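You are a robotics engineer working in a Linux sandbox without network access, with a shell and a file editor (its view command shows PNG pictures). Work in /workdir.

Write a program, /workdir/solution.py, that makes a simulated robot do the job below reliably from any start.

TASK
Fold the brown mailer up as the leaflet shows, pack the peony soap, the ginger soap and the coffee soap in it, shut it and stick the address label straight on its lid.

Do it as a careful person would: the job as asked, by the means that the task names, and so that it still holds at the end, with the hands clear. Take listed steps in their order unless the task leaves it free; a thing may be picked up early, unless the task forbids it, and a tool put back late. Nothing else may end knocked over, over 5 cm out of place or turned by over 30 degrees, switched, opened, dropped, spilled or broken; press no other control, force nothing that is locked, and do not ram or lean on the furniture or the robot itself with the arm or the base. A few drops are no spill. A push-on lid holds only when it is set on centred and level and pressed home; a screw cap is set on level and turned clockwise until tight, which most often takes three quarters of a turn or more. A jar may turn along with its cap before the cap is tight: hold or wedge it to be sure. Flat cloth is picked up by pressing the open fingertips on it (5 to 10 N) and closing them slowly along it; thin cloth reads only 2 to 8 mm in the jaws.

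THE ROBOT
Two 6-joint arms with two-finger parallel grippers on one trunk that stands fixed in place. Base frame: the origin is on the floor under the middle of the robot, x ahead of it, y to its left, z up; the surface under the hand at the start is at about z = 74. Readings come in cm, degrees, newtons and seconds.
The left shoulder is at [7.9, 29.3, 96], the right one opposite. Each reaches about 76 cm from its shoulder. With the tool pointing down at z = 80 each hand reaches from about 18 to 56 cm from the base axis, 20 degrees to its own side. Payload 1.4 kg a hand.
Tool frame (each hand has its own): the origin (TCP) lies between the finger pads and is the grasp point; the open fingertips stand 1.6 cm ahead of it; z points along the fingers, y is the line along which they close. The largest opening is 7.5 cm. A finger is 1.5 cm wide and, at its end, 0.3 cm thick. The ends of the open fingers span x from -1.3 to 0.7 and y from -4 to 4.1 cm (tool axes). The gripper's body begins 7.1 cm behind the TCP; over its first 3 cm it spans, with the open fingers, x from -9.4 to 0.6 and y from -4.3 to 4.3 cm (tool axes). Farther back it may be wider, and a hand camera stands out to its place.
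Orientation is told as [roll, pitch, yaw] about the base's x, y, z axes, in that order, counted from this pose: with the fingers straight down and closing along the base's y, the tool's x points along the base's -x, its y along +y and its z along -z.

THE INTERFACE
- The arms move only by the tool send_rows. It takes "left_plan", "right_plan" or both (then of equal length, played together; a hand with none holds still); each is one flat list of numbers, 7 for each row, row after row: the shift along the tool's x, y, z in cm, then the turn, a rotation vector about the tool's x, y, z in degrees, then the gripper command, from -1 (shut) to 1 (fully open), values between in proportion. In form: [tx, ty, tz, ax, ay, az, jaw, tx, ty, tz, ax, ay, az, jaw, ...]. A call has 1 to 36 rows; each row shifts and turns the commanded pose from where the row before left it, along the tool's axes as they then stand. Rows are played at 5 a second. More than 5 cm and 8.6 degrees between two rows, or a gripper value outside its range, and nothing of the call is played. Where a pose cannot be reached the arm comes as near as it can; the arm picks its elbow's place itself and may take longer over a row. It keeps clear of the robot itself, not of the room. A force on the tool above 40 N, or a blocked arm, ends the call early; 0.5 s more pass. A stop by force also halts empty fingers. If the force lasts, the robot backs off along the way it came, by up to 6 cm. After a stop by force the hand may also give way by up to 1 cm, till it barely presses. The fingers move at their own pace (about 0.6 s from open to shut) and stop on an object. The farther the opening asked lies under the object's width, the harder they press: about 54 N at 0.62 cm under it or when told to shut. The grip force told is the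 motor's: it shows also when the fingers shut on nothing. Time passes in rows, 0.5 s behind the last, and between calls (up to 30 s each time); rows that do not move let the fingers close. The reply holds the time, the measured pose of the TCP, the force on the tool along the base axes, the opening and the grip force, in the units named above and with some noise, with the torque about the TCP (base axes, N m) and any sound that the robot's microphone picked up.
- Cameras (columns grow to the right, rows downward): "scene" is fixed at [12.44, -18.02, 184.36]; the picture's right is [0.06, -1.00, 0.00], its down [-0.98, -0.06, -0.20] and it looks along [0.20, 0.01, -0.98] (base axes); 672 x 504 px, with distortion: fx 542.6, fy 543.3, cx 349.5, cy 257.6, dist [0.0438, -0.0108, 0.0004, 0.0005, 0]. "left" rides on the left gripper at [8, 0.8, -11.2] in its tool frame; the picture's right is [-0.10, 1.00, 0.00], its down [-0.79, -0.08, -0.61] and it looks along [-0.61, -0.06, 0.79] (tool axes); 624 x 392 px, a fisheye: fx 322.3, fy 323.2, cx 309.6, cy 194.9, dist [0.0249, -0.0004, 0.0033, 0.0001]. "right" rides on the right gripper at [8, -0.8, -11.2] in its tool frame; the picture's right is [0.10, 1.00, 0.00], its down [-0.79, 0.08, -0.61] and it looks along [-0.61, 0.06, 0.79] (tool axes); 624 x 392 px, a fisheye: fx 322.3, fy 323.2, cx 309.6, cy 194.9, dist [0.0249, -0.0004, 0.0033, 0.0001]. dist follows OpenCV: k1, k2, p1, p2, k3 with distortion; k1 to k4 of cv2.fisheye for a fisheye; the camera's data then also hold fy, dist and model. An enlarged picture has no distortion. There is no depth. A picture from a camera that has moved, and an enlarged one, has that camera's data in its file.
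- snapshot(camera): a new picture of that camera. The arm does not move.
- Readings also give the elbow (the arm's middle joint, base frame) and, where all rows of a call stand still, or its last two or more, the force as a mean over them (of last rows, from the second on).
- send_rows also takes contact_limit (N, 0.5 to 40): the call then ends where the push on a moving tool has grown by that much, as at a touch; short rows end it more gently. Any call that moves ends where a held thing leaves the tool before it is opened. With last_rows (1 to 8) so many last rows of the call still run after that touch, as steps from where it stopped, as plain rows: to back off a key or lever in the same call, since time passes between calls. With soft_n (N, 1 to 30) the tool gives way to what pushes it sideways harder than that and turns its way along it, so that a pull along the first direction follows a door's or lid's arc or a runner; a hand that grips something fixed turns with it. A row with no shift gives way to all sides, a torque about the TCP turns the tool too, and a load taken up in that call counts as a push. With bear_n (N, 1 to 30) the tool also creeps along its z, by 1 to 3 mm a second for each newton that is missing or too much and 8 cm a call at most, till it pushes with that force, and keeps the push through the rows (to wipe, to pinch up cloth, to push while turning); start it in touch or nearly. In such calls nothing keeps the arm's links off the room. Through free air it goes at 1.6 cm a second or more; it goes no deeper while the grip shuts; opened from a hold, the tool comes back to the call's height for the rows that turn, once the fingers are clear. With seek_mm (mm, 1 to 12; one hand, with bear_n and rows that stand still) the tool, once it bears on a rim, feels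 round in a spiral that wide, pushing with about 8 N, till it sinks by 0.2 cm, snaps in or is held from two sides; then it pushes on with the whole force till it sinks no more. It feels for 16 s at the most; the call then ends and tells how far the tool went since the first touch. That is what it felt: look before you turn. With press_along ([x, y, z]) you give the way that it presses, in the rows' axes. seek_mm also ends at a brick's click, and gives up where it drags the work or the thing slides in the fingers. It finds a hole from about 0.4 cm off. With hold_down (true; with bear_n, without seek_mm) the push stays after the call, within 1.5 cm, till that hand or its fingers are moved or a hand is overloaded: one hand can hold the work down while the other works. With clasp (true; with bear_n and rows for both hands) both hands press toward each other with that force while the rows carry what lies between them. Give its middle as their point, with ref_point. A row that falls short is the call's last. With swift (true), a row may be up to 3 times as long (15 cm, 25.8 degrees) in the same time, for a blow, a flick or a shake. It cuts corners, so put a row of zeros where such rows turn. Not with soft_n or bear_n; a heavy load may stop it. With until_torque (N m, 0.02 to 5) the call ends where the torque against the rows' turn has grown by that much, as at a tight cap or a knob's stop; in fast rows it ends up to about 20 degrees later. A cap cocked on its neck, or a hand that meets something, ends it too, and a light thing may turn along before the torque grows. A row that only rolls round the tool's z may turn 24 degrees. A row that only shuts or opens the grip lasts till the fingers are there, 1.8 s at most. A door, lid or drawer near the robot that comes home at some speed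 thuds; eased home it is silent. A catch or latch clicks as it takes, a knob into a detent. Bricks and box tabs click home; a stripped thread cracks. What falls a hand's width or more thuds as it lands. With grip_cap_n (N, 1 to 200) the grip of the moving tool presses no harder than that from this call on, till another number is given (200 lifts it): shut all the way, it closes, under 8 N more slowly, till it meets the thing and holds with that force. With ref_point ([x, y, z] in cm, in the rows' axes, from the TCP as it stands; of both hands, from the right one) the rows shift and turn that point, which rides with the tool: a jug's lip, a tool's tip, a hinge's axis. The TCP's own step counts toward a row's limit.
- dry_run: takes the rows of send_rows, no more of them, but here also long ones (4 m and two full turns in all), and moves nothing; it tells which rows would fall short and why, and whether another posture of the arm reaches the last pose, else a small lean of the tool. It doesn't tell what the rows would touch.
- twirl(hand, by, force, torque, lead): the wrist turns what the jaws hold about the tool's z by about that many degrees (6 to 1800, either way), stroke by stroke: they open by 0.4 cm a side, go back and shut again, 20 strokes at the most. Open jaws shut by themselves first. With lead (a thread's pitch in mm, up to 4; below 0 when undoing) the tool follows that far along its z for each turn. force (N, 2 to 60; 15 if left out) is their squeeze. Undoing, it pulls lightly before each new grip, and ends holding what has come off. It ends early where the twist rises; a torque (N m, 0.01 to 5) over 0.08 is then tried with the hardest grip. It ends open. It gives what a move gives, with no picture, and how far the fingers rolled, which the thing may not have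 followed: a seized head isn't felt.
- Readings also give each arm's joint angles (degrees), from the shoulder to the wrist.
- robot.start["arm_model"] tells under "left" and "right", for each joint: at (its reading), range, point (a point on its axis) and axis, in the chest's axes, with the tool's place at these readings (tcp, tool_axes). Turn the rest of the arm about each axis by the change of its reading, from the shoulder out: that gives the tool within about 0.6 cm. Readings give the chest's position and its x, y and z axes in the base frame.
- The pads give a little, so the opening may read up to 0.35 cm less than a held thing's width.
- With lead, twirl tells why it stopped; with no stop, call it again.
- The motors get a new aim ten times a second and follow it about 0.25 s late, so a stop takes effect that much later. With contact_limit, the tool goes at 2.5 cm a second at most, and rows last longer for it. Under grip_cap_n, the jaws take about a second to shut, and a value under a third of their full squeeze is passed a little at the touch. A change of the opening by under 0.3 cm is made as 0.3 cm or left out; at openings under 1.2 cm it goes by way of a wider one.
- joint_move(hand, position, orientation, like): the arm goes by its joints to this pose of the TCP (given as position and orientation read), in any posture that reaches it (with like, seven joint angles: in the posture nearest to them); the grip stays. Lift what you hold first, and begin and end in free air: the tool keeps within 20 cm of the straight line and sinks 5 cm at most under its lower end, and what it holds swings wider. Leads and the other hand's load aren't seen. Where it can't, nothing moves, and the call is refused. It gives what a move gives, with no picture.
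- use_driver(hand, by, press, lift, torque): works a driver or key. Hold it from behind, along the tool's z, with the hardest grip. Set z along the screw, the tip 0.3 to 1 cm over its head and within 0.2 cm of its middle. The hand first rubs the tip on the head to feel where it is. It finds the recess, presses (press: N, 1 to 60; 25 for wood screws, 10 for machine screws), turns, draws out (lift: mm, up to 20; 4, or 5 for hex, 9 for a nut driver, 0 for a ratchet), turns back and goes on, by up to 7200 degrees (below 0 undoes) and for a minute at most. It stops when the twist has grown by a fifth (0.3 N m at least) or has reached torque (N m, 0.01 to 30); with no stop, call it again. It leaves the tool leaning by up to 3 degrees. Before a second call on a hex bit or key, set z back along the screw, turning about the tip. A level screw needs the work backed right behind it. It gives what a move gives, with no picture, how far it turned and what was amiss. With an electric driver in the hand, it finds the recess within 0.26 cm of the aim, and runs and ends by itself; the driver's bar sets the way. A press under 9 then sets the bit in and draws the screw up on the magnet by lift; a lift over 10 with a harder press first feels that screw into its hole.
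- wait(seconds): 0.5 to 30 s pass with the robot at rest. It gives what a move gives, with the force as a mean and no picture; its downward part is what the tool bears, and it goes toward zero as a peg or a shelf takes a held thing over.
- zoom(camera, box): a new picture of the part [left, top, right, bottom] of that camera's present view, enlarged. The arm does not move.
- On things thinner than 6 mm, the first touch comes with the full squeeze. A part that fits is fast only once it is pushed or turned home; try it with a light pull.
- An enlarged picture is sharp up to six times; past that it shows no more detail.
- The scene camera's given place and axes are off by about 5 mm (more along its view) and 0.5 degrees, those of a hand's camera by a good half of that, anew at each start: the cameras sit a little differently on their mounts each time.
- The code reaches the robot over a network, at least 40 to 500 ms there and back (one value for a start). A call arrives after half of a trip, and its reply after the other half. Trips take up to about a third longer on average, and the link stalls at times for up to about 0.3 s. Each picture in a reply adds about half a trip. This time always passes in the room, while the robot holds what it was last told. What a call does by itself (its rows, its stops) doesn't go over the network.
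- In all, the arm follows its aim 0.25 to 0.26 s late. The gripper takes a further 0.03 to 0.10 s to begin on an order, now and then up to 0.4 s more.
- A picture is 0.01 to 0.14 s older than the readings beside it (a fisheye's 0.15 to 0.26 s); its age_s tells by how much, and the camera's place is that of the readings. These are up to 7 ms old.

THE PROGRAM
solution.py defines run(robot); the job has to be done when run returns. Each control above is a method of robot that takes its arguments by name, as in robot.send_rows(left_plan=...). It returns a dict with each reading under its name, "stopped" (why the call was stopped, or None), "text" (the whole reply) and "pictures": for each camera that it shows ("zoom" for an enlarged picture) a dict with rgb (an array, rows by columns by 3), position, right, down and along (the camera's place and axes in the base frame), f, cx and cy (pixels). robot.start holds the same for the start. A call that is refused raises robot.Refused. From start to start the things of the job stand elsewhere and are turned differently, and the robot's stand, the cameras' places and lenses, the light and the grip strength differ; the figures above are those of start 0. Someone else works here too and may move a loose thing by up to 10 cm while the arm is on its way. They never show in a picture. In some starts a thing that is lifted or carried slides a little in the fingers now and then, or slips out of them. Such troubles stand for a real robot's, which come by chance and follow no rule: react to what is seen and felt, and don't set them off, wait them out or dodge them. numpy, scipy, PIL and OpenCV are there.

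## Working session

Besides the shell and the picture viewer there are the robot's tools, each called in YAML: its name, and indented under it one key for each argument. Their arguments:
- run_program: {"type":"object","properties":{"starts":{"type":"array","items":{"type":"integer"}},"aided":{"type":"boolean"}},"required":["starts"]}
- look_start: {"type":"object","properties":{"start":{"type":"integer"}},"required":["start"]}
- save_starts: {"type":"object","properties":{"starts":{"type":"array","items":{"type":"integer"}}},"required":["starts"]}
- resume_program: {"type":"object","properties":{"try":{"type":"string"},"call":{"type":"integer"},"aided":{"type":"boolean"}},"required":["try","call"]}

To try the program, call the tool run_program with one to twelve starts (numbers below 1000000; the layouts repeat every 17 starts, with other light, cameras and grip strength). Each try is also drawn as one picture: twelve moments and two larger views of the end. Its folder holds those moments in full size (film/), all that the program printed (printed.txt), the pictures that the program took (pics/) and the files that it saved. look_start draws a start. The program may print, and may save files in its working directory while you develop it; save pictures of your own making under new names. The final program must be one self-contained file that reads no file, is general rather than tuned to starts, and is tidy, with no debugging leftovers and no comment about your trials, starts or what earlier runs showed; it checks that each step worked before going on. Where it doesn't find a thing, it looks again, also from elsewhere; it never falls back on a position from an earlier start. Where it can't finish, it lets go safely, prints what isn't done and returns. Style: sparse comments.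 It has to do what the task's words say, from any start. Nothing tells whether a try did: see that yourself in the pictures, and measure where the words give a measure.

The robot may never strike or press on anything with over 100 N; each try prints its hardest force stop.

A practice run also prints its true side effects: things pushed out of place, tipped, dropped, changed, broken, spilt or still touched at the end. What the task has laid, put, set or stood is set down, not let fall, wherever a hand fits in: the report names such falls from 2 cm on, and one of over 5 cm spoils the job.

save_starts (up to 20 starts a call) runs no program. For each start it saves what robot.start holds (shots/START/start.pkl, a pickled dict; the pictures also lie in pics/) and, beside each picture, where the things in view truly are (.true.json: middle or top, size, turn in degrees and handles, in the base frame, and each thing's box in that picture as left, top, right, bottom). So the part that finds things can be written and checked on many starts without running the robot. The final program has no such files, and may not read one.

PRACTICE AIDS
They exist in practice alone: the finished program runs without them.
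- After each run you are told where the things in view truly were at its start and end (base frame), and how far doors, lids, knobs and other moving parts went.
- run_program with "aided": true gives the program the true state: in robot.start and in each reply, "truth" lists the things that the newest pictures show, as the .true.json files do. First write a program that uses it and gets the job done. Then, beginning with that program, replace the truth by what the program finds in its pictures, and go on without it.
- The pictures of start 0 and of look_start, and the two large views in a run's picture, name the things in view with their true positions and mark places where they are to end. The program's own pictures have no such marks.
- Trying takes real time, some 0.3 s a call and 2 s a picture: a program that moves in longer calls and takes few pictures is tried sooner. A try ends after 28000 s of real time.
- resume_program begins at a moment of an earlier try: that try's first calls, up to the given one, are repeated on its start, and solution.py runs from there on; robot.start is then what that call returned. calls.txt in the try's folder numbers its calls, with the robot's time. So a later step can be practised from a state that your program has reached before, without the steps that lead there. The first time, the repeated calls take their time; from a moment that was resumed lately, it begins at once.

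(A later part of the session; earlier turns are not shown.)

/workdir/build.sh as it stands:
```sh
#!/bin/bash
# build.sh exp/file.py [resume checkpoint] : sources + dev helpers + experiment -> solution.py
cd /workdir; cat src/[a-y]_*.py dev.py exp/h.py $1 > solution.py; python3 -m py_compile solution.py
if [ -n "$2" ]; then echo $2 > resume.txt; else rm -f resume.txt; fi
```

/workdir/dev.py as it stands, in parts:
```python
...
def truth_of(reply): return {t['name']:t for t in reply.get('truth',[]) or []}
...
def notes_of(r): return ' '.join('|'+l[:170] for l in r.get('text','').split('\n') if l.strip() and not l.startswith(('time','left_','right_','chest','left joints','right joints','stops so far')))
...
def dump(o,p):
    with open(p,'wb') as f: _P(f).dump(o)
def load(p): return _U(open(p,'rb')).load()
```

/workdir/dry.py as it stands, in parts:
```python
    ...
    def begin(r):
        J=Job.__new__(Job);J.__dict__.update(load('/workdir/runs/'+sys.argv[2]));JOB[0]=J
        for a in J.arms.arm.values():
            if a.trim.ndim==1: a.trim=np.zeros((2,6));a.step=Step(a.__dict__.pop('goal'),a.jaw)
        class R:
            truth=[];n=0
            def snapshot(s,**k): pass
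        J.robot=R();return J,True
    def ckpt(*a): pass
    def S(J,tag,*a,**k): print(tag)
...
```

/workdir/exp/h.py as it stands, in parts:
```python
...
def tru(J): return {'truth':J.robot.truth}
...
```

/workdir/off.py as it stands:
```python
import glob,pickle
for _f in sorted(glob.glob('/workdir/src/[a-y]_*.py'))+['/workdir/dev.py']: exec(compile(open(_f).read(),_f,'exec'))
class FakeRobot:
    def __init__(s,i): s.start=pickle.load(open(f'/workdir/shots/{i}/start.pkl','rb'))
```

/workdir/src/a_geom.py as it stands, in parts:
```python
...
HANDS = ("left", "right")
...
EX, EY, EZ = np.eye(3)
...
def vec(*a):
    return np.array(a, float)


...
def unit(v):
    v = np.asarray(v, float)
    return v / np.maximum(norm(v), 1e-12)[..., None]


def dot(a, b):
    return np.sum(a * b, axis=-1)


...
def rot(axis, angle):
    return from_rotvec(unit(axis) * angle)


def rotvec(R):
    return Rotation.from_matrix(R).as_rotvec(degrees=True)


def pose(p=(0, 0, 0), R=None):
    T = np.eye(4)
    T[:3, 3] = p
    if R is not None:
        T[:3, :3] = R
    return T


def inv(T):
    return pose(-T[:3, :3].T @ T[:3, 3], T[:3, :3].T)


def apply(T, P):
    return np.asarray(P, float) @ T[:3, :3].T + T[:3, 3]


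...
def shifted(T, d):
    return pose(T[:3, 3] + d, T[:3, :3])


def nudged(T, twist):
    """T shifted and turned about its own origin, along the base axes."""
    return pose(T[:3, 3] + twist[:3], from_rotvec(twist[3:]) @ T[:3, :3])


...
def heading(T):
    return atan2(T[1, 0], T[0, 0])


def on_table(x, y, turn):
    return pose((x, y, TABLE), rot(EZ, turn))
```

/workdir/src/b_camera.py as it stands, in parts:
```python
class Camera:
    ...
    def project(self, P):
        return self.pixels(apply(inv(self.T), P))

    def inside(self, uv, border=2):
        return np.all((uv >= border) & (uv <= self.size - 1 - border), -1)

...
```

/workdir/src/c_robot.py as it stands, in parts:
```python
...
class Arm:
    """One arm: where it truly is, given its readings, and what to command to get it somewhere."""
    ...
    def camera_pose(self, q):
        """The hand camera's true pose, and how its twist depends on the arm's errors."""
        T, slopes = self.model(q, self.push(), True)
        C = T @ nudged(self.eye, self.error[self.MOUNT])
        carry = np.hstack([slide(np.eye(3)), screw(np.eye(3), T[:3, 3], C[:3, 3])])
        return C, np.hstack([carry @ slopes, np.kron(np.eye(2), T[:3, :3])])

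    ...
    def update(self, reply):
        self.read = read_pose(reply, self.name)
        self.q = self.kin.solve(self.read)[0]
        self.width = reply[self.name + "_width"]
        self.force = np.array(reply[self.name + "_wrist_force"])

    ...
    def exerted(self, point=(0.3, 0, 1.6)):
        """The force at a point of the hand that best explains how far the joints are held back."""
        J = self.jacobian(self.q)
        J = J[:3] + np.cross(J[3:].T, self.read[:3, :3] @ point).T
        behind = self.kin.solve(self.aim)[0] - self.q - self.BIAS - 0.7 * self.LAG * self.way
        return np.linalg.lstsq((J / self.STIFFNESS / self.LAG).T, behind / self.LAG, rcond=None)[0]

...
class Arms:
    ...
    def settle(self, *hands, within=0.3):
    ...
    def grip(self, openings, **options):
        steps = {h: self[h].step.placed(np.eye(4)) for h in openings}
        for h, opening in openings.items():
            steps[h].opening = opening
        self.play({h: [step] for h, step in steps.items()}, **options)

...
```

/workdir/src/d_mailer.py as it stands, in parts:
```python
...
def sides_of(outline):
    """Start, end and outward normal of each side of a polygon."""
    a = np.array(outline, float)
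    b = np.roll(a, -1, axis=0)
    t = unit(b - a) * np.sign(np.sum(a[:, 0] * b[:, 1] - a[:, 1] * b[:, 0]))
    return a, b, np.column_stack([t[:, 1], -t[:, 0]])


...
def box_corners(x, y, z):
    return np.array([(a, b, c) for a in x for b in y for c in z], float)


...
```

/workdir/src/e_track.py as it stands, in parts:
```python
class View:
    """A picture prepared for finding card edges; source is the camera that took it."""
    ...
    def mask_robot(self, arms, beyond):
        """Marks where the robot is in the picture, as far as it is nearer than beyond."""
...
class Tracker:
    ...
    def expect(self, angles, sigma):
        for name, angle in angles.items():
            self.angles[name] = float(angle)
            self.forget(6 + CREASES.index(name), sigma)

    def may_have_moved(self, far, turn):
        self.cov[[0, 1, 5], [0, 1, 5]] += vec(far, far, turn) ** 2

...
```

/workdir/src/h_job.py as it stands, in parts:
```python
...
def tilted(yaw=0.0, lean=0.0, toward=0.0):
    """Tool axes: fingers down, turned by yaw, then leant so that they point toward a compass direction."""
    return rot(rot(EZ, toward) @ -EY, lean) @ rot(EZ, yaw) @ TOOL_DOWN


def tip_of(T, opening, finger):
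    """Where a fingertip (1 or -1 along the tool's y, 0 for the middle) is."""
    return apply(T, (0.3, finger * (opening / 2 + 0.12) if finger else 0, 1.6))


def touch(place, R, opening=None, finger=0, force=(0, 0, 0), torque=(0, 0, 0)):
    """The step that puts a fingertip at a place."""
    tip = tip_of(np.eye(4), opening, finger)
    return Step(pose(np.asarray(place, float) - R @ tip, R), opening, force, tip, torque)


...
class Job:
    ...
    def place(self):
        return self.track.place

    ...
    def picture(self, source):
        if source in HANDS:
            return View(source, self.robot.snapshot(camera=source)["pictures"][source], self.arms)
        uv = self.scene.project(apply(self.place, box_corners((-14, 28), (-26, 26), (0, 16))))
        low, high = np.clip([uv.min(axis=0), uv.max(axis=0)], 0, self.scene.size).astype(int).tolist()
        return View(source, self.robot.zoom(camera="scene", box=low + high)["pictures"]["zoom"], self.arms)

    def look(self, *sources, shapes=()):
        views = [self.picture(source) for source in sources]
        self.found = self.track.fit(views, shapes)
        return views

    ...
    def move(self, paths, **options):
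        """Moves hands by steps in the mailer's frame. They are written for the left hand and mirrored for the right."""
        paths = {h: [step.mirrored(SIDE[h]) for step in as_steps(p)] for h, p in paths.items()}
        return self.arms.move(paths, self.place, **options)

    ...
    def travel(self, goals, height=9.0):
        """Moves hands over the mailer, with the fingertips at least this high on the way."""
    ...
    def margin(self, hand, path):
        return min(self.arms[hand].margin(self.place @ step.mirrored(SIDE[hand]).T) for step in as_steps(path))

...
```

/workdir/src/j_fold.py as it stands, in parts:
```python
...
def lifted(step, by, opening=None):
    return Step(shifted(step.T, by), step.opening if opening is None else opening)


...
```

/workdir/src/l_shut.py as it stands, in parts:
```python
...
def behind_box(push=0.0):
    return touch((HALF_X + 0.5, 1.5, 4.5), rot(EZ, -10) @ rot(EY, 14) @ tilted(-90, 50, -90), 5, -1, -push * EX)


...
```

View /workdir/runs/069_start10/film.png

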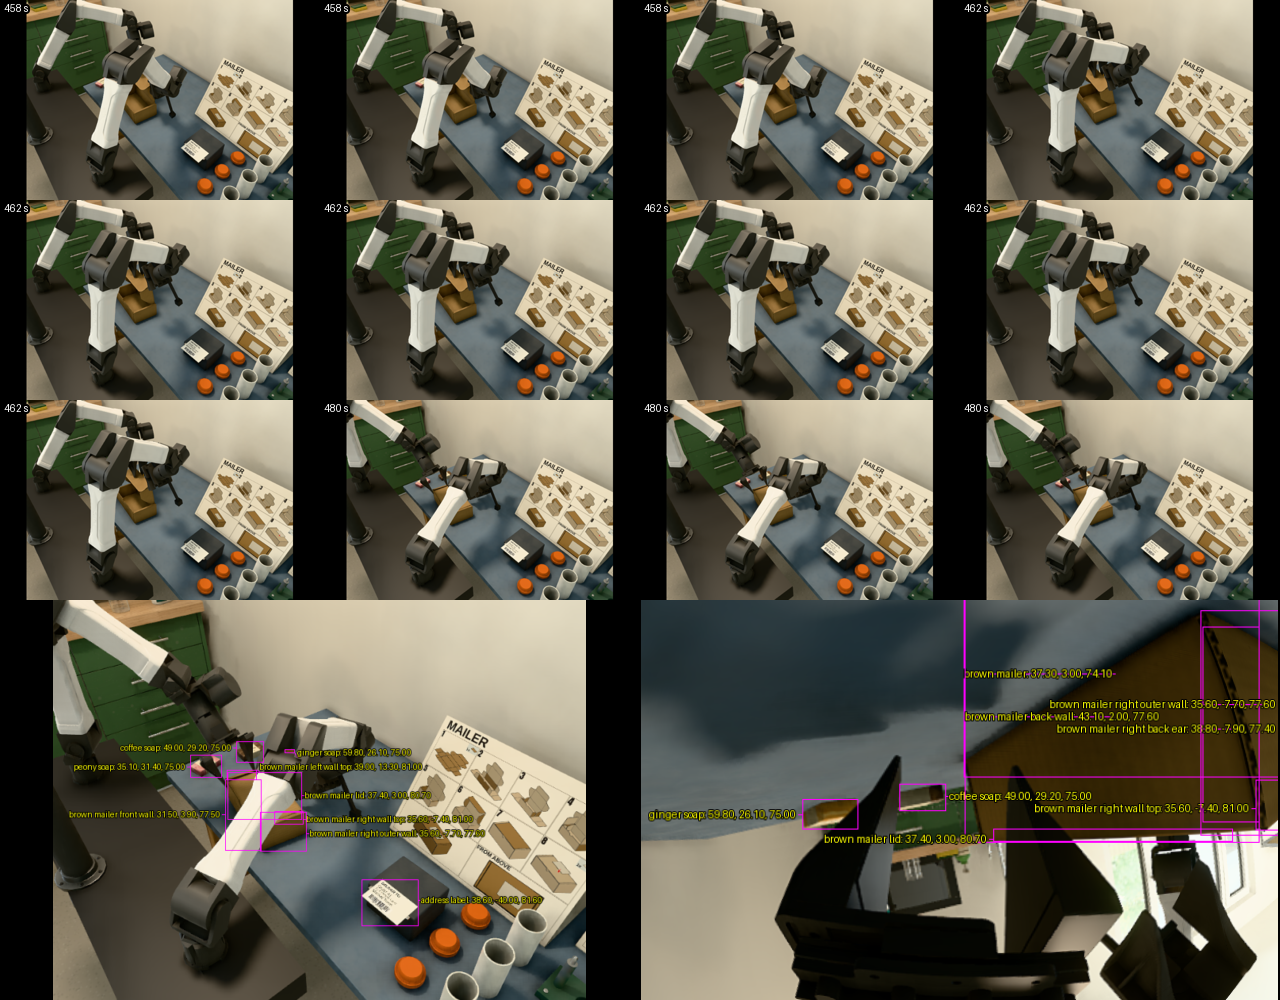

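```bash
cd /workdir
cat > exp/e35.py <<'E'
def run(robot):
    J,resumed=begin(robot)
    J.move({'right':lifted(behind_box(),vec(1,10,10))},speed=15)
    J.travel({h:touch((-3,17,14),tilted(-30,27,-40),7.5) for h in HANDS},height=13)
    J.track.expect({"tuck": 88, "lid": 91, "left wing": 100, "right wing": 100}, 1)
    J.track.may_have_moved(1.5,4);J.look(*HANDS);S(J,'shut',[])
    ckpt(J,'closed')
    L=on_table(38.6,-40,4)
    for k,st in enumerate([touch((1,0,16),tilted(0,10,0),7.5),touch((-4,4,12),tilted(70,35,-70),7.5),touch((-7,0,10),tilted(0,50,0),7.5)]):
        print(J.arms['right'].margin(L@st.T))
        J.arms.move({'right':st},L,rest=3)
        r=J.robot.snapshot(camera='right');pickle.dump((r['pictures']['right'],J.arms['right'].camera_pose(J.arms['right'].q)[0],r['truth']),open(f'lab{k}.pkl','wb'))
    J.robot.zoom(camera='scene',box=[370,330,490,430])
E
python3 dry.py exp/e35.py 069_start10/ck_shut.pkl 2>&1| cut -c1-190 | head -8; ./build.sh exp/e35.py 069_start10/ck_shut.pkl
```

```text
    r n5 m11  
    l n13 m48  | r n13 m11  
shut
33.35292770927835
    r n10 m33  
Traceback (most recent call last):
  File "/workdir/dry.py", line 66, in <module>
    exec(open(sys.argv[1]).read());run(None)
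```

resume_program:
  try: "069_start10"
  call: 251
  aided: true

```text
start 10: the program ran to its end; ended at 495 s after 11 calls; force stops 0; side effects: none; picture: runs/070_start10/film.png
truly, at the start (base frame, cm): brown mailer middle [37.3, -3.3, 74.1], turned -107.0 degrees; peony soap middle [35.1, 31.4, 75.0], turned -165.0 degrees; brown mailer inside top [37.7, -3.4, 74.3], turned -107.0 degrees; ginger soap middle [59.8, 26.1, 75.0], turned -124.0 degrees; coffee soap middle [49.0, 29.2, 75.0], turned -1.0 degrees; address label middle [38.6, -40.0, 81.6], turned -86.0 degrees; brown mailer right outer wall middle [33.2, -16.9, 74.1], turned to -0.0 degrees (shut 90.0, open 0.0); brown mailer front wall middle [28.4, -0.6, 74.1], turned to 0.0 degrees (shut 90.0, open 0.0); brown mailer right front ear middle [24.7, -13.2, 74.1], turned to -0.0 degrees (shut 90.0, open 0.0); brown mailer right wall top middle [32.1, -20.5, 74.1], turned to 0.0 degrees (shut 90.0, open 0.0); brown mailer back wall middle [46.2, -6.0, 74.1], turned to -0.0 degrees (shut 90.0, open 0.0); brown mailer right back ear middle [42.3, -18.5, 74.1], turned to 0.0 degrees (shut 90.0, open 0.0); brown mailer right inner wall middle [31.0, -24.0, 74.1], turned to 0.0 degrees (shut 90.0, open 0.0); brown mailer left front ear middle [32.3, 11.9, 74.1], turned to -0.0 degrees (shut 90.0, open 0.0); brown mailer left outer wall middle [41.4, 10.3, 74.1], turned to -0.0 degrees (shut 90.0, open 0.0); brown mailer right lid wing middle [51.4, -20.3, 74.1], turned to 0.0 degrees (shut 90.0, open 0.0)
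truly, at the end (base frame, cm): brown mailer middle [37.3, 3.0, 74.1], turned -99.0 degrees; peony soap middle [35.1, 31.4, 75.0], turned -165.0 degrees; ginger soap middle [59.8, 26.1, 75.0], turned -124.0 degrees; coffee soap middle [49.0, 29.2, 75.0], turned -1.0 degrees; address label middle [38.6, -40.0, 81.6], turned -86.0 degrees; brown mailer left wall top middle [39.0, 13.3, 81.0], turned to 81.8 degrees (shut 90.0, open 0.0); brown mailer left front ear middle [35.8, 13.9, 77.4], turned to 89.5 degrees (shut 90.0, open 0.0); brown mailer left outer wall middle [39.1, 13.7, 77.6], turned to 89.6 degrees (shut 90.0, open 0.0); brown mailer left inner wall middle [39.0, 13.0, 77.7], turned to 97.6 degrees (shut 90.0, open 0.0); foot bung middle [34.0, -50.5, 75.7], turned -90.0 degrees; brown mailer left lid wing middle [39.0, 11.9, 78.3], turned to 103.2 degrees (shut 90.0, open 0.0); label feeder middle [43.9, -39.6, 77.7], turned -86.0 degrees; foot bung middle [43.5, -50.5, 75.7], turned -90.0 degrees; brown mailer lid middle [37.4, 3.0, 80.7], turned to 91.5 degrees (shut 90.0, open 0.0); mould pipe middle [34.0, -60.0, 79.5], turned 0.0 degrees; brown mailer front wall middle [31.5, 3.9, 77.5], turned to 89.4 degrees (shut 90.0, open 0.0)
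truly, parts that move: brown mailer right outer wall turns from 90 (shut) to 0 (open) degrees: -0 at the start, -0 to 89.6 on the way, 89.6 at the end; brown mailer front wall turns from 90 (shut) to 0 (open) degrees: 0 at the start, 0 to 89.5 on the way, 89.4 at the end; brown mailer right front ear turns from 90 (shut) to 0 (open) degrees: -0 at the start, -0 to -0 on the way, -0 at the end; brown mailer right wall top turns from 90 (shut) to 0 (open) degrees: 0 at the start, 0 to 87 on the way, 86.8 at the end; brown mailer back wall turns from 90 (shut) to 0 (open) degrees: -0 at the start, -0 to 91.1 on the way, 90.8 at the end; brown mailer right back ear turns from 90 (shut) to 0 (open) degrees: 0 at the start, 0 to 0 on the way, 0 at the end; brown mailer right inner wall turns from 90 (shut) to 0 (open) degrees: 0 at the start, 0 to 92.6 on the way, 92.6 at the end; brown mailer left front ear turns from 90 (shut) to 0 (open) degrees: -0 at the start, -0 to 89.5 on the way, 89.5 at the end
  look255  [373 564] [37.32  3.11] -9.1 rt90/87 lt90/82 ri90/93 li90/98 rw100/103 lw100/103
shut M[-0. -0.1] 0 lfe90 li98 lo90 lt82 lw103 L92 ri93 ro90 rt87 rw103 
== closed call 255
33.37252746438149
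40.60294818077523
15.124871943728692
```

```bash
cd /workdir && ls runs/070_start10/pics; python3 - <<'E'
import cv2,glob,numpy as np
fs=sorted(glob.glob('runs/070_start10/pics/*.png'))[-4:]
ims=[cv2.resize(cv2.imread(f),(780,490)) for f in fs]
cv2.imwrite('pics/a.png',np.vstack([np.hstack(ims[:2]),np.hstack(ims[2:])]))
E
```

```text
309_left.json
309_left.png
310_right.json
310_right.png
312_right.json
312_right.png
314_right.json
314_right.png
316_right.json
316_right.png
317_zoom.json
317_zoom.png
```

View /workdir/pics/a.png

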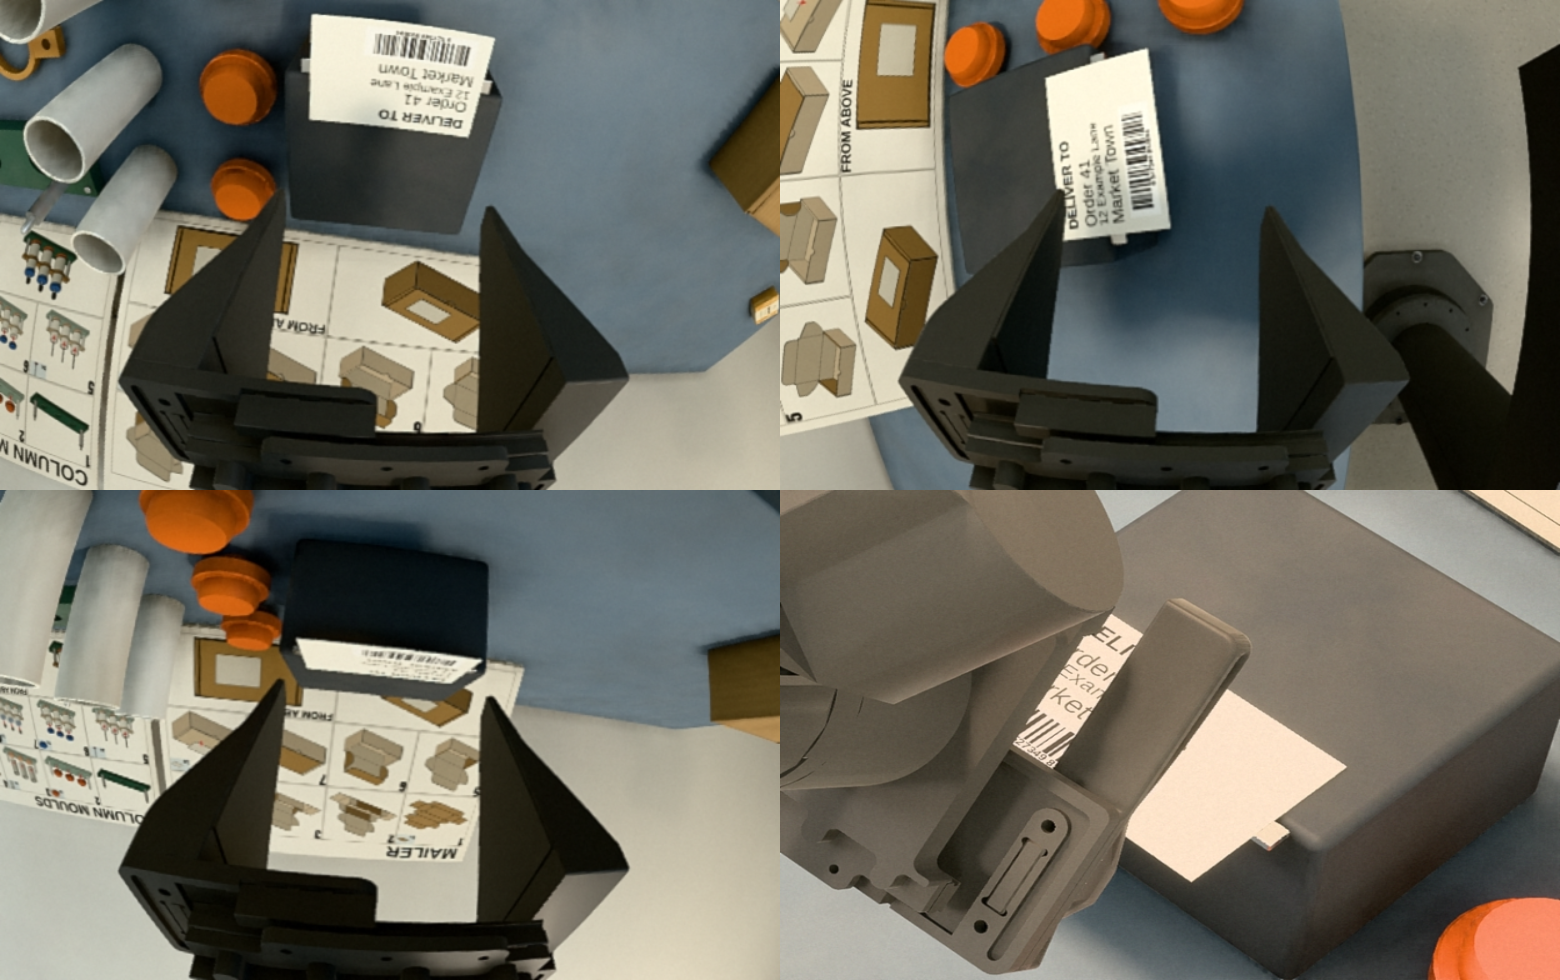

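```bash
cd /workdir && cat off.py; cat > t6.py <<'E'
exec(open('/workdir/off.py').read())
import json,glob
for n in range(17):
    st=pickle.load(open(f'shots/{n}/start.pkl','rb'));T={}
    for f in glob.glob(f'shots/{n}/pics/*.true.json'):
        d=json.load(open(f));d=d.get('things',d) if isinstance(d,dict) else d
        for t in d: T[t['name']]=t
    l=T.get('address label');m=T['brown mailer']
    soaps=[(*T[k]['centre'][:2],T[k]['yaw']) for k in T if 'soap' in k]
    if not l: print(n,'no label',soaps);continue
    L=on_table(*l['centre'][:2],l['yaw']+90);A={h:Arm(h,st) for h in HANDS}
    out=[]
    for lean in (50,60,70,80):
        out.append([round(A['right'].margin(L@touch((-2,0,7.6),tilted(y,lean,0)).T)) for y in (90,-90)])
    side=[round(A['left'].margin(L@touch((-2,3.5,7.6),rot(EZ,h)@tilted(0,75,-90)).T)) for h in (0,30,45)]
    print(n,l['centre'][:2],l['yaw']+90,out,side,'| M',m['centre'][:2],m['yaw']+90,soaps)
E
python3 t6.py
```

```text
import glob,pickle
for _f in sorted(glob.glob('/workdir/src/[a-y]_*.py'))+['/workdir/dev.py']: exec(compile(open(_f).read(),_f,'exec'))
class FakeRobot:
    def __init__(s,i): s.start=pickle.load(open(f'/workdir/shots/{i}/start.pkl','rb'))
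0 [28.6, -42.6] -14.0 [[-13, 1], [-171, -4], [-182, -168], [-192, -129]] [-36, 30, 25] | M [45.0, -3.6] -30.0 [(26.4, 17.3, 1.0), (38.5, 25.2, -83.0), (50.2, 24.1, 161.0)]
1 [48.2, -31.2] -25.0 [[38, 9], [32, 12], [21, 0], [-5, -158]] [-421, -1, 35] | M [46.1, -0.1] -1.0 [(30.3, 29.5, -85.0), (38.9, 29.1, -59.0), (65.8, 25.4, 155.0)]
2 [38.8, -21.5] 0.0 [[14, 3], [8, -3], [-7, -142], [-147, -117]] [41, 22, 20] | M [51.0, 20.3] 249.0 [(29.4, 47.1, 10.0), (42.0, 44.5, -93.0), (52.7, 40.6, 83.0)]
3 [38.8, -25.7] -8.0 [[13, 1], [7, -5], [-6, -137], [-146, -113]] [35, 31, 27] | M [41.8, 7.2] -12.0 [(40.3, 41.7, -148.0), (63.7, 36.7, 29.0), (35.3, 30.9, -54.0)]
4 [54.9, -25.2] 0.0 [[38, 28], [37, 28], [15, 11], [-6, -10]] [-83, 34, 28] | M [42.6, 8.1] 18.0 [(34.9, 39.2, -101.0), (45.6, 38.6, 83.0), (60.7, 37.3, -105.0)]
5 [30.2, -21.9] -6.0 [[8, -11], [5, -169], [3, -177], [-10, -188]] [35, 14, 12] | M [31.9, 12.1] -10.0 [(26.1, 45.3, 140.0), (38.4, 46.3, -93.0), (53.7, 38.0, -147.0)]
6 [44.0, -31.9] -4.0 [[16, 15], [10, 9], [-170, -168], [-144, -142]] [7, 31, 26] | M [44.6, 1.8] -11.0 [(36.8, 26.9, -116.0), (47.1, 33.7, -72.0), (57.7, 28.0, -156.0)]
7 [32.9, -31.5] -16.0 [[0, -12], [-5, -170], [-156, -181], [-122, -191]] [35, 33, 28] | M [41.6, 1.4] 4.0 [(32.1, 31.6, -152.0), (64.1, 34.7, 90.0), (45.1, 31.7, -13.0)]
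8 [44.3, -26.5] -19.0 [[31, 8], [25, 9], [18, -10], [-11, -146]] [-67, 39, 33] | M [39.4, 5.7] -9.0 [(44.2, 40.5, 66.0), (57.9, 41.8, -166.0), (57.9, 31.6, -27.0)]
9 [43.1, -24.7] -37.0 [[41, -25], [31, -24], [22, -18], [13, -2]] [-467, 31, 41] | M [30.9, 1.0] 3.0 [(27.5, 32.4, -133.0), (39.4, 35.6, -137.0), (51.0, 26.0, 31.0)]
10 [38.6, -40.0] 4.0 [[4, 19], [-1, 14], [-150, 7], [-122, -159]] [3, 26, 20] | M [37.3, -3.3] -17.0 [(35.1, 31.4, -165.0), (59.8, 26.1, -124.0), (49.0, 29.2, -1.0)]
11 [36.9, -25.9] -17.0 [[17, -1], [12, -7], [9, -137], [-21, -112]] [27, 35, 27] | M [41.2, 9.8] 20.0 [(31.4, 40.9, 93.0), (40.7, 41.7, -159.0), (52.2, 36.3, 139.0)]
12 [38.3, -39.4] 22.0 [[-17, 34], [-15, 30], [-9, 23], [-158, 15]] [30, 19, 10] | M [38.4, 1.1] -18.0 [(57.4, 18.6, -162.0), (27.5, 31.8, -122.0), (41.7, 30.3, 89.0)]
13 [50.8, -28.0] 20.0 [[16, 40], [18, 34], [3, 17], [-21, -6]] [36, 25, 19] | M [42.4, 3.3] 15.0 [(66.4, 29.5, 13.0), (53.5, 40.2, 91.0), (34.2, 31.4, -123.0)]
14 [43.8, -19.2] -33.0 [[41, -30], [31, -29], [21, -24], [12, -8]] [-318, 31, 42] | M [46.9, 9.3] 23.0 [(70.5, 37.5, 160.0), (57.1, 38.4, 2.0), (46.6, 37.9, -8.0)]
15 [36.0, -26.1] -5.0 [[6, -5], [0, -161], [-163, -110], [-130, -96]] [41, 27, 24] | M [44.3, 7.0] 21.0 [(31.3, 34.3, -138.0), (48.1, 38.3, -103.0), (59.6, 33.8, 108.0)]
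16 [43.5, -31.3] -5.0 [[15, 13], [9, 7], [-14, -165], [-143, -138]] [11, 32, 27] | M [30.5, -0.2] 10.0 [(24.8, 36.3, 98.0), (34.5, 35.4, 77.0), (53.5, 26.9, 57.0)]
```

```bash
cd /workdir && cat > t7.py <<'E'
exec(open('/workdir/off.py').read())
st=pickle.load(open('shots/10/start.pkl','rb'));A={h:Arm(h,st) for h in HANDS}
print(A['left'].kin.range)
for x,y,th in ((39,2,0),(43,2,0),(39,8,0),(43,8,0),(39,-4,0),(41,4,-20),(41,4,-40)):
    B=on_table(x,y,th)
    print(x,y,th,[[round(A['left'].margin(B@touch((-2,1,7.6),rot(EZ,h)@tilted(0,l,-90)).T)) for h in (0,15,30,45,60,90)] for l in (60,70,78)],
      [round(A['left'].margin(B@touch((-2,1,7.6),rot(EZ,h)@tilted(180,70,-90)).T)) for h in (0,15,30,45,60,90)])
E
python3 t7.py
```

```text
[[-148.  173.]
 [ -88.  118.]
 [   2.  175.]
 [ -88.   88.]
 [   2.  178.]
 [-118.  118.]]
39 2 0 [[32, 42, 30, 22, 18, -8], [23, 35, 15, 2, -3, -1], [17, 14, -5, -166, -161, 0]] [-14, 8, -2, -2, 7, 29]
43 2 0 [[32, 40, 40, 31, 26, -2], [22, 33, 24, 10, 4, 5], [16, 24, 5, -8, -14, 1]] [-18, 5, 7, 4, 11, 33]
39 8 0 [[29, 35, 27, 17, 11, 0], [19, 27, 19, -1, -13, 5], [11, 21, -3, -162, -150, -164]] [-39, -3, -7, -15, -7, 31]
43 8 0 [[29, 35, 37, 26, 20, 5], [19, 26, 28, 9, -2, 7], [11, 21, 7, -10, -163, -14]] [-42, -6, 5, -4, -1, 31]
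39 -4 0 [[37, 47, 36, 30, 19, -15], [29, 32, 17, 8, 7, -7], [24, 13, -1, -10, -11, 4]] [-2, 14, 7, 9, 20, 26]
41 4 -20 [[28, 29, 35, 38, 28, 19], [19, 19, 27, 28, 10, -2], [8, 11, 21, 8, -9, -162]] [-37, -40, -5, 6, -2, 13]
41 4 -40 [[-29, 18, 28, 32, 41, 24], [-111, 4, 18, 23, 34, 4], [-180, -17, 10, 16, 17, -15]] [-10, -24, -59, -16, 7, -1]
```

```bash
cd /workdir && cat > src/f_find.py <<'E'


LABEL, LABEL_Z = vec(6.0, 9.0), 7.6


def fit_label(view, T, spread):
    """Refines the label's pose by its outline, bright against dark. Returns the pose and the share of it that was found."""
    a, b, n = sides_of(box_corners((-1, 1), (-1, 1), (0,))[[0, 1, 3, 2], :2] * LABEL / 2)
    points = np.column_stack([np.concatenate([a + s * (b - a) for s in np.linspace(0.06, 0.94, 16)]), np.zeros(64)])
    along, outward = (np.column_stack([np.tile(v, (16, 1)), np.zeros(64)]) for v in (unit(b - a), n))
    y = np.zeros(6)

    def pixels(y, offset=0):
        return view.camera.project(apply(nudged(T, y), points + offset))

    for reach in (22, 14, 8, 4, 3):
        uv = pixels(y)
        normal = unit(pixels(y, 0.05 * along) - uv)[:, ::-1] * (1, -1)
        normal *= np.sign(dot(normal, pixels(y, 0.05 * outward) - uv))[:, None]
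        offsets = np.arange(-reach - 8, reach + 8.1, 0.5)
        light = np.exp(view.along(view.light, uv, normal, offsets))
        beyond = ndimage.maximum_filter1d(light, 12, axis=1)[:, 25:-7]
        step = (light[:, 13:-19] - np.maximum(light[:, 19:-13], beyond)) / np.percentile(light, 90)
        d = offsets[16:-16][np.argmax(step + 0.5 * (light[:, 13:-19] - light[:, 19:-13]) / np.percentile(light, 90), axis=1)]
        free = view.camera.inside(uv, 4) & (view.along(view.hidden, uv, normal, offsets[::8]).max(axis=1) == 0)
        seen = free & (step.max(axis=1) > 0.12)
        found = uv + d[:, None] * normal

        def misfit(y):
            return np.r_[dot(pixels(y) - found, normal)[seen], y / spread]

        fit = optimize.least_squares(misfit, y, loss="cauchy", f_scale=max(1.0, reach / 5))
        y = fit.x
    return nudged(T, y), np.sum(np.abs(fit.fun[:-6]) < 1.2) / len(points)
E
cat > t8.py <<'E'
exec(open('/workdir/off.py').read())
J=Job.__new__(Job);J.__dict__.update(load('runs/070_start10/ck_closed.pkl'))
for k in range(3):
    pic,C,_=pickle.load(open(f'runs/070_start10/lab{k}.pkl','rb'))
    v=View('right',pic,J.arms);v.camera.T=C;v.hidden=np.zeros(v.light.shape,np.uint8)
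    for d in ((0,0,0),(1,-.7,5),(-.8,1,-6)):
        T,f=fit_label(v,shifted(on_table(38.6+d[0],-40+d[1],4+d[2]),7.6*EZ),vec(2,2,.5,1.5,1.5,8))
        print(k,T[:3,3],rotvec(T[:3,:3]),f)
E
python3 t8.py
cat > exp/e36.py <<'E'
def on_label(back=0.0,opening=0.0,up=0.0):
    R=rot(EZ,32)@tilted(0,66,-90)
    return touch(vec(-1.9,2.3,up)-back*unit(R[:,2]*(1,1,0.4)),R,opening)
def LT(J,tag):
    t=truth_of(tru(J)).get('address label');A=J.arms['left']
    print(tag,t and {k:v for k,v in t.items() if k in('centre','yaw','tilt','foot_top_z','size')},tip_of(A.at,A.width,0),'w',A.width,'x',A.exerted().round(),notes_of(J.arms.reply),flush=True)
def see(J,hand,L,spread=vec(2,2,.5,1.5,1.5,8)):
    v=J.picture(hand);v.camera.T=J.track.camera_pose(v)[0];v.mask_robot(J.arms,30)
    T,f=fit_label(v,L,spread);print('  see',hand,T[:3,3],rotvec(T[:3,:3]),f);return T
def run(robot):
    J,resumed=begin(robot)
    L=shifted(on_table(38.6,-40,4),7.6*EZ)
    J.arms.move({'right':touch((34,-52,100),tilted(20,30,0),7.5)},rest=1)
    J.arms.move({'left':[lifted(on_label(12,3),vec(4,14,10)),on_label(6,3,3)]},L,rest=3)
    if not globals().get('DRY'): L=see(J,'left',L)
    J.arms.move({'left':on_label(3,3,.3)},L,rest=2,speed=8);J.arms.settle('left')
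    if not globals().get('DRY'): L=see(J,'left',L,vec(1,1,.5,1.5,1.5,3))
    J.arms.move({'left':on_label(0,3)},L,rest=2,speed=6);J.arms.settle('left')
    J.robot.snapshot(camera='left');LT(J,'at');J.L=L
    ckpt(J,'atlabel')
    J.arms.grip({'left':0});LT(J,'pinch');J.robot.zoom(camera='scene',box=[370,330,490,430])
    for b,u in ((0,1),(0.3,2.5),(1,5)):
        J.arms.move({'left':on_label(b,0,u)},L,rest=2,speed=4);LT(J,'up');J.robot.snapshot(camera='left')
    J.robot.zoom(camera='scene',box=[350,300,490,430])
    ckpt(J,'label')
E
sed -i 's/def snapshot(s,\*\*k): pass/def snapshot(s,**k): pass\n            def zoom(s,**k): pass/' dry.py
python3 dry.py exp/e36.py 070_start10/ck_closed.pkl 2>&1| cut -c1-190 | head -18; ./build.sh exp/e36.py 070_start10/ck_closed.pkl
```

```text
0 [ 38.06 -40.    81.51] [-0.5   0.01  3.51] 1.0
0 [ 38.06 -40.    81.49] [-0.43  0.09  3.57] 1.0
0 [ 38.06 -40.    81.5 ] [-0.52  0.07  3.5 ] 1.0
1 [ 38.36 -39.64  81.56] [-1.46 -0.    3.45] 0.921875
1 [ 38.36 -39.64  81.56] [-1.33  0.16  3.44] 0.921875
1 [ 38.37 -39.64  81.56] [-1.22  0.14  3.45] 0.90625
2 [ 37.99 -40.03  81.44] [-1.21 -0.25  3.16] 0.984375
2 [ 37.98 -40.03  81.44] [-1.25 -0.26  3.3 ] 0.984375
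2 [ 37.99 -40.03  81.44] [-1.19 -0.26  3.24] 0.984375
    r n11 m30  
    l n20 m26  
    l n5 m26  
    l n5 m17  
at None [ 36.32 -37.94  81.66] w 3.0 x [-0.  0. -0.] 
    l n1 m17  
pinch None [ 36.32 -37.94  81.66] w 0 x [-0.  0. -0.] 
    l n4 m18  
up None [ 36.32 -37.95  82.55] w 0.0 x [-3.  8.  4.] 
    l n4 m20  
up None [ 36.18 -37.69  84.11] w 0.0 x [-3.  7.  3.] 
    l n6 m24  
up None [ 36.03 -37.02  86.73] w 0.0 x [-2.  4.  2.] 
```

resume_program:
  try: "070_start10"
  call: 255
  aided: true

```text
start 10: the program ran to its end; ended at 506 s after 20 calls; force stops 0; side effects: parcel label is still touched; picture: runs/071_start10/film.png
truly, at the start (base frame, cm): brown mailer middle [37.3, -3.3, 74.1], turned -107.0 degrees; peony soap middle [35.1, 31.4, 75.0], turned -165.0 degrees; brown mailer inside top [37.7, -3.4, 74.3], turned -107.0 degrees; ginger soap middle [59.8, 26.1, 75.0], turned -124.0 degrees; coffee soap middle [49.0, 29.2, 75.0], turned -1.0 degrees; address label middle [38.6, -40.0, 81.6], turned -86.0 degrees; brown mailer right outer wall middle [33.2, -16.9, 74.1], turned to -0.0 degrees (shut 90.0, open 0.0); brown mailer front wall middle [28.4, -0.6, 74.1], turned to 0.0 degrees (shut 90.0, open 0.0); brown mailer right front ear middle [24.7, -13.2, 74.1], turned to -0.0 degrees (shut 90.0, open 0.0); brown mailer right wall top middle [32.1, -20.5, 74.1], turned to 0.0 degrees (shut 90.0, open 0.0); brown mailer back wall middle [46.2, -6.0, 74.1], turned to -0.0 degrees (shut 90.0, open 0.0); brown mailer right back ear middle [42.3, -18.5, 74.1], turned to 0.0 degrees (shut 90.0, open 0.0); brown mailer right inner wall middle [31.0, -24.0, 74.1], turned to 0.0 degrees (shut 90.0, open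 0.0); brown mailer left front ear middle [32.3, 11.9, 74.1], turned to -0.0 degrees (shut 90.0, open 0.0); brown mailer left outer wall middle [41.4, 10.3, 74.1], turned to -0.0 degrees (shut 90.0, open 0.0); brown mailer right lid wing middle [51.4, -20.3, 74.1], turned to 0.0 degrees (shut 90.0, open 0.0)
truly, at the end (base frame, cm): brown mailer middle [37.3, 3.0, 74.1], turned -99.0 degrees; ginger soap middle [59.8, 26.1, 75.0], turned -124.0 degrees; coffee soap middle [49.0, 29.2, 75.0], turned -1.0 degrees; address label middle [37.8, -38.6, 84.9], turned -89.0 degrees; label feeder middle [43.9, -39.7, 77.7], turned -86.0 degrees; foot bung middle [34.0, -50.5, 75.7], turned -90.0 degrees; foot bung middle [43.5, -50.5, 75.7], turned -90.0 degrees; mould pipe middle [34.0, -60.0, 79.5], turned 0.0 degrees; mould pipe middle [43.5, -60.0, 79.5], turned 0.0 degrees; foot bung middle [53.0, -50.5, 75.7], turned -90.0 degrees; brown mailer right wall top middle [35.6, -7.4, 81.0], turned to 86.8 degrees (shut 90.0, open 0.0); brown mailer right outer wall middle [35.6, -7.7, 77.6], turned to 89.6 degrees (shut 90.0, open 0.0); mould pipe middle [53.0, -60.0, 79.5], turned 0.0 degrees; brown mailer right lid wing middle [36.0, -6.1, 78.2], turned to 103.2 degrees (shut 90.0, open 0.0); leaflet middle [68.1, -41.7, 87.3], turned -90.0 degrees; pull knob middle [31.5, -75.0, 75.1], turned 0.0 degrees
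truly, parts that move: brown mailer right outer wall turns from 90 (shut) to 0 (open) degrees: -0 at the start, -0 to 89.6 on the way, 89.6 at the end; brown mailer front wall turns from 90 (shut) to 0 (open) degrees: 0 at the start, 0 to 89.4 on the way, 89.4 at the end; brown mailer right front ear turns from 90 (shut) to 0 (open) degrees: -0 at the start, -0 to -0 on the way, -0 at the end; brown mailer right wall top turns from 90 (shut) to 0 (open) degrees: 0 at the start, 0 to 86.8 on the way, 86.8 at the end; brown mailer back wall turns from 90 (shut) to 0 (open) degrees: -0 at the start, -0 to 90.8 on the way, 90.8 at the end; brown mailer right back ear turns from 90 (shut) to 0 (open) degrees: 0 at the start, 0 to 89.5 on the way, 89.5 at the end; brown mailer right inner wall turns from 90 (shut) to 0 (open) degrees: 0 at the start, 0 to 92.6 on the way, 92.6 at the end; brown mailer left front ear turns from 90 (shut) to 0 (open) degrees: -0 at the start, -0 to 89.5 on the way, 89.5 at the end
  see left [ 37.95 -39.65  82.38] [-0.61  0.11  4.7 ] 1.0
  see left [ 38.14 -39.63  82.28] [-0.65  0.04  4.74] 0.921875
at {'centre': [38.6, -40.0, 81.6], 'size': [9.0, 6.0, 0.0], 'yaw': -86.0, 'tilt': 0, 'foot_top_z': [81.5, 81.6]} [ 36.01 -37.46  81.91] w 3.04 x [ 0.  1. -0.] 
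== atlabel call 266
pinch {'centre': [38.1, -40.4, 82.0], 'size': [9.0, 6.0, 0.0], 'yaw': -96.0, 'tilt': 35, 'foot_top_z': [79.4, 84.6]} [ 36.06 -37.64  82.45] w 0.0 x [ 0.  1. -0.] 
up {'centre': [38.3, -39.9, 82.3], 'size': [9.0, 6.0, 0.0], 'yaw': -91.0, 'tilt': 20, 'foot_top_z': [80.6, 84.1]} [ 35.99 -37.31  83.07] w 0.0 x [-2.  6.  3.] 
up {'centre': [38.6, -39.3, 83.3], 'size': [9.0, 6.0, 0.0], 'yaw': -86.0, 'tilt': 20, 'foot_top_z': [81.5, 85.2]} [ 35.92 -37.13  84.93] w 0.0 x [-2.  6.  3.] 
up {'centre': [37.8, -38.6, 84.9], 'size': [9.0, 6.0, 0.0], 'yaw': -89.0, 'tilt': 33, 'foot_top_z': [82.1, 87.7]} [ 35.31 -36.7   87.44] w 0.0 x [-2.  6.  3.] 
== label call 275
```

```bash
cd /workdir; cat mont.py; ls runs/071_start10/pics | grep png; python3 - <<'E'
import cv2,glob,numpy as np
fs=sorted(glob.glob('runs/071_start10/pics/*.png'))[-6:]
ims=[cv2.resize(cv2.imread(f),(624,420)) for f in fs]
cv2.imwrite('pics/a.png',np.vstack([np.hstack(ims[:3]),np.hstack(ims[3:])]))
E
```

```text
import sys,glob
from PIL import Image,ImageDraw
def mont(fs,out,cols=3,w=None):
    ims=[Image.open(f).convert('RGB') for f in fs]
    if w: ims=[i.resize((w,int(i.height*w/i.width)),Image.LANCZOS) for i in ims]
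    W=max(i.width for i in ims);H=max(i.height for i in ims)
    M=Image.new('RGB',(W*min(cols,len(ims)),H*((len(ims)+cols-1)//cols)))
    for j,(i,f) in enumerate(zip(ims,fs)):
        ImageDraw.Draw(i).text((3,3),f.split('/')[-1],fill=(255,255,0))
        M.paste(i,((j%cols)*W,(j//cols)*H))
    M.save(out)
if __name__=='__main__':
    a=sys.argv[1:]
    mont(a[3:],a[0],int(a[1]),int(a[2]) or None)
310_right.png
313_left.png
317_left.png
321_left.png
323_zoom.png
326_left.png
328_left.png
330_left.png
331_zoom.png
```

View /workdir/pics/a.png

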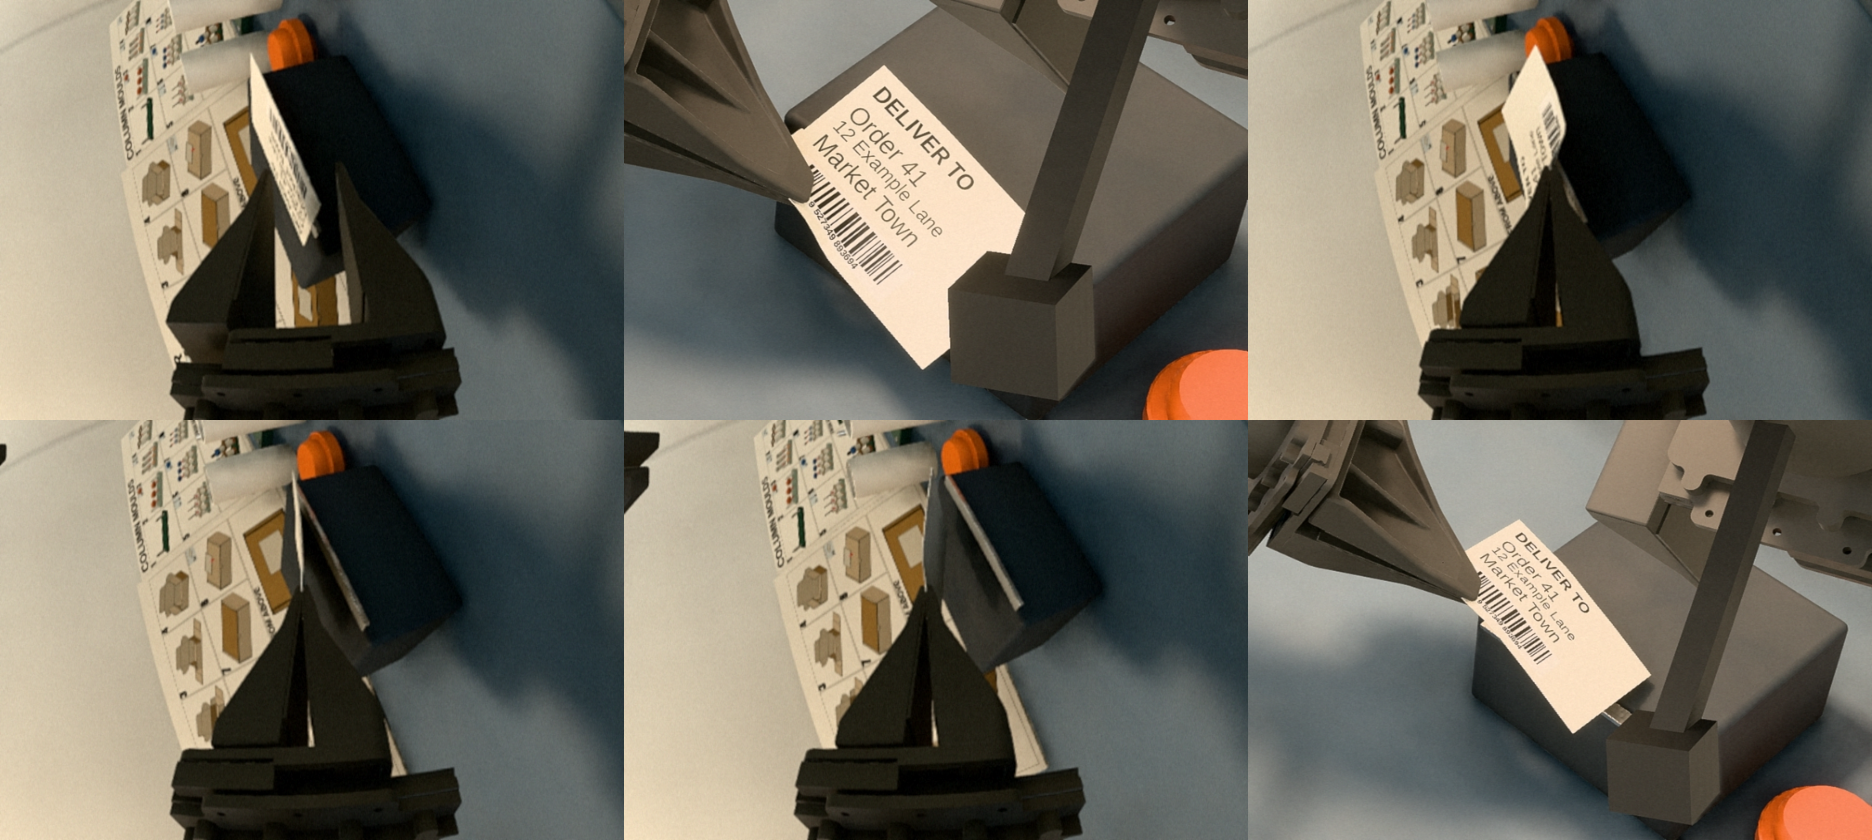

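```bash
cd /workdir && cat > exp/e37.py <<'E'
def on_label(back=0.0,opening=0.0,up=0.0,lean=66):
    R=rot(EZ,32)@tilted(0,lean,-90)
    return touch(vec(-1.9,2.3,up)-back*unit(R[:,2]*(1,1,0)),R,opening)
def LT(J,tag):
    t=truth_of(tru(J)).get('address label');A=J.arms['left']
    print(tag,t and (apply(inv(J.place),t['centre']).round(1),t['yaw']+90-round(heading(J.place),1),t['tilt'],t['foot_top_z']),apply(inv(J.place),tip_of(A.at,A.width,0)),'w',A.width,'x',A.exerted().round(),notes_of(J.arms.reply),flush=True)
def run(robot):
    J,resumed=begin(robot)
    G=J.place@pose((0,-1,6.9))
    J.arms.move({'left':on_label(1,0,9)},J.L,speed=8)
    J.arms.move({'left':on_label(-1,0,9)},G,speed=15,rest=2)
    R=tilted(90,20,90)
    J.arms.move({'right':touch((1,-9,9),R,3.5)},G,rest=2)
    J.look('right');G=J.place@pose((0,-1,6.9));LT(J,'over')
    ckpt(J,'over')
    for u in (5.5,4,2.5,1.5,0.7):
        J.arms.move({'left':on_label(-(8.3-np.sqrt(8.3**2-min(u,4.3)**2))*.8,0,u)},G,speed=4,rest=2);LT(J,f'u{u}')
        if u in(4,0.7): J.robot.snapshot(camera='right')
    J.robot.snapshot(camera='left')
    p=touch((0.3,-2.5,0),R,3.2,force=-6*EZ)
    J.arms.move({'right':[lifted(p,3*EZ),lifted(p,.7*EZ)]},G,rest=1,speed=8)
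    J.arms.move({'right':[lifted(p,0*EZ),p]},G,rest=2);LT(J,'held');S(J,'r',['right'])
    ckpt(J,'held')
    J.arms.move({'left':on_label(0,1.4,1.3)},G,rest=3);LT(J,'open');J.robot.snapshot(camera='left')
    for b in (1,2,4):
        J.arms.move({'left':on_label(b,1.4,1.3)},G,rest=2,speed=3);LT(J,f'b{b}');J.robot.snapshot(camera='right')
    J.arms.move({'left':on_label(7,1.4,6),'right':[lifted(p,.5*EZ),lifted(p,vec(0,-5,8))]},G,rest=2,speed=8)
    J.robot.snapshot(camera='right');J.robot.snapshot(camera='left');LT(J,'end');S(J,'e',[])
    ckpt(J,'stuck')
E
python3 dry.py exp/e37.py 071_start10/ck_label.pkl 2>&1| cut -c1-150 | grep -v None; ./build.sh exp/e37.py 071_start10/ck_label.pkl
```

```text
    l n3 m25  
    l n16 m27  
    r n14 m31  
    l n7 m33  
    l n4 m33  
    l n4 m32  
    l n4 m32 lo/body:0.6 lt/body:0.6 li/body:0.7 F/body:0.8 lfe/body:1.0 
    l n3 m32 lo/body:0.0 lt/body:0.0 F/body:0.2 li/body:0.2 lfe/body:0.3 
    r n9 m41  hands 3.7
    r n4 m55  hands 3.5
r
    l n4 m32 lt/body:0.5 li/body:0.5 lo/body:0.5 F/body:0.6 lfe/body:0.8 hands 2.8
    l n4 m31 lt/body:0.5 lo/body:0.5 F/body:0.6 lfe/body:0.8 li/body:0.9 hands 3.7
    l n4 m30  hands 4.6
    l n6 m27  
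    l n12 m25  | r n12 m41  
e
```

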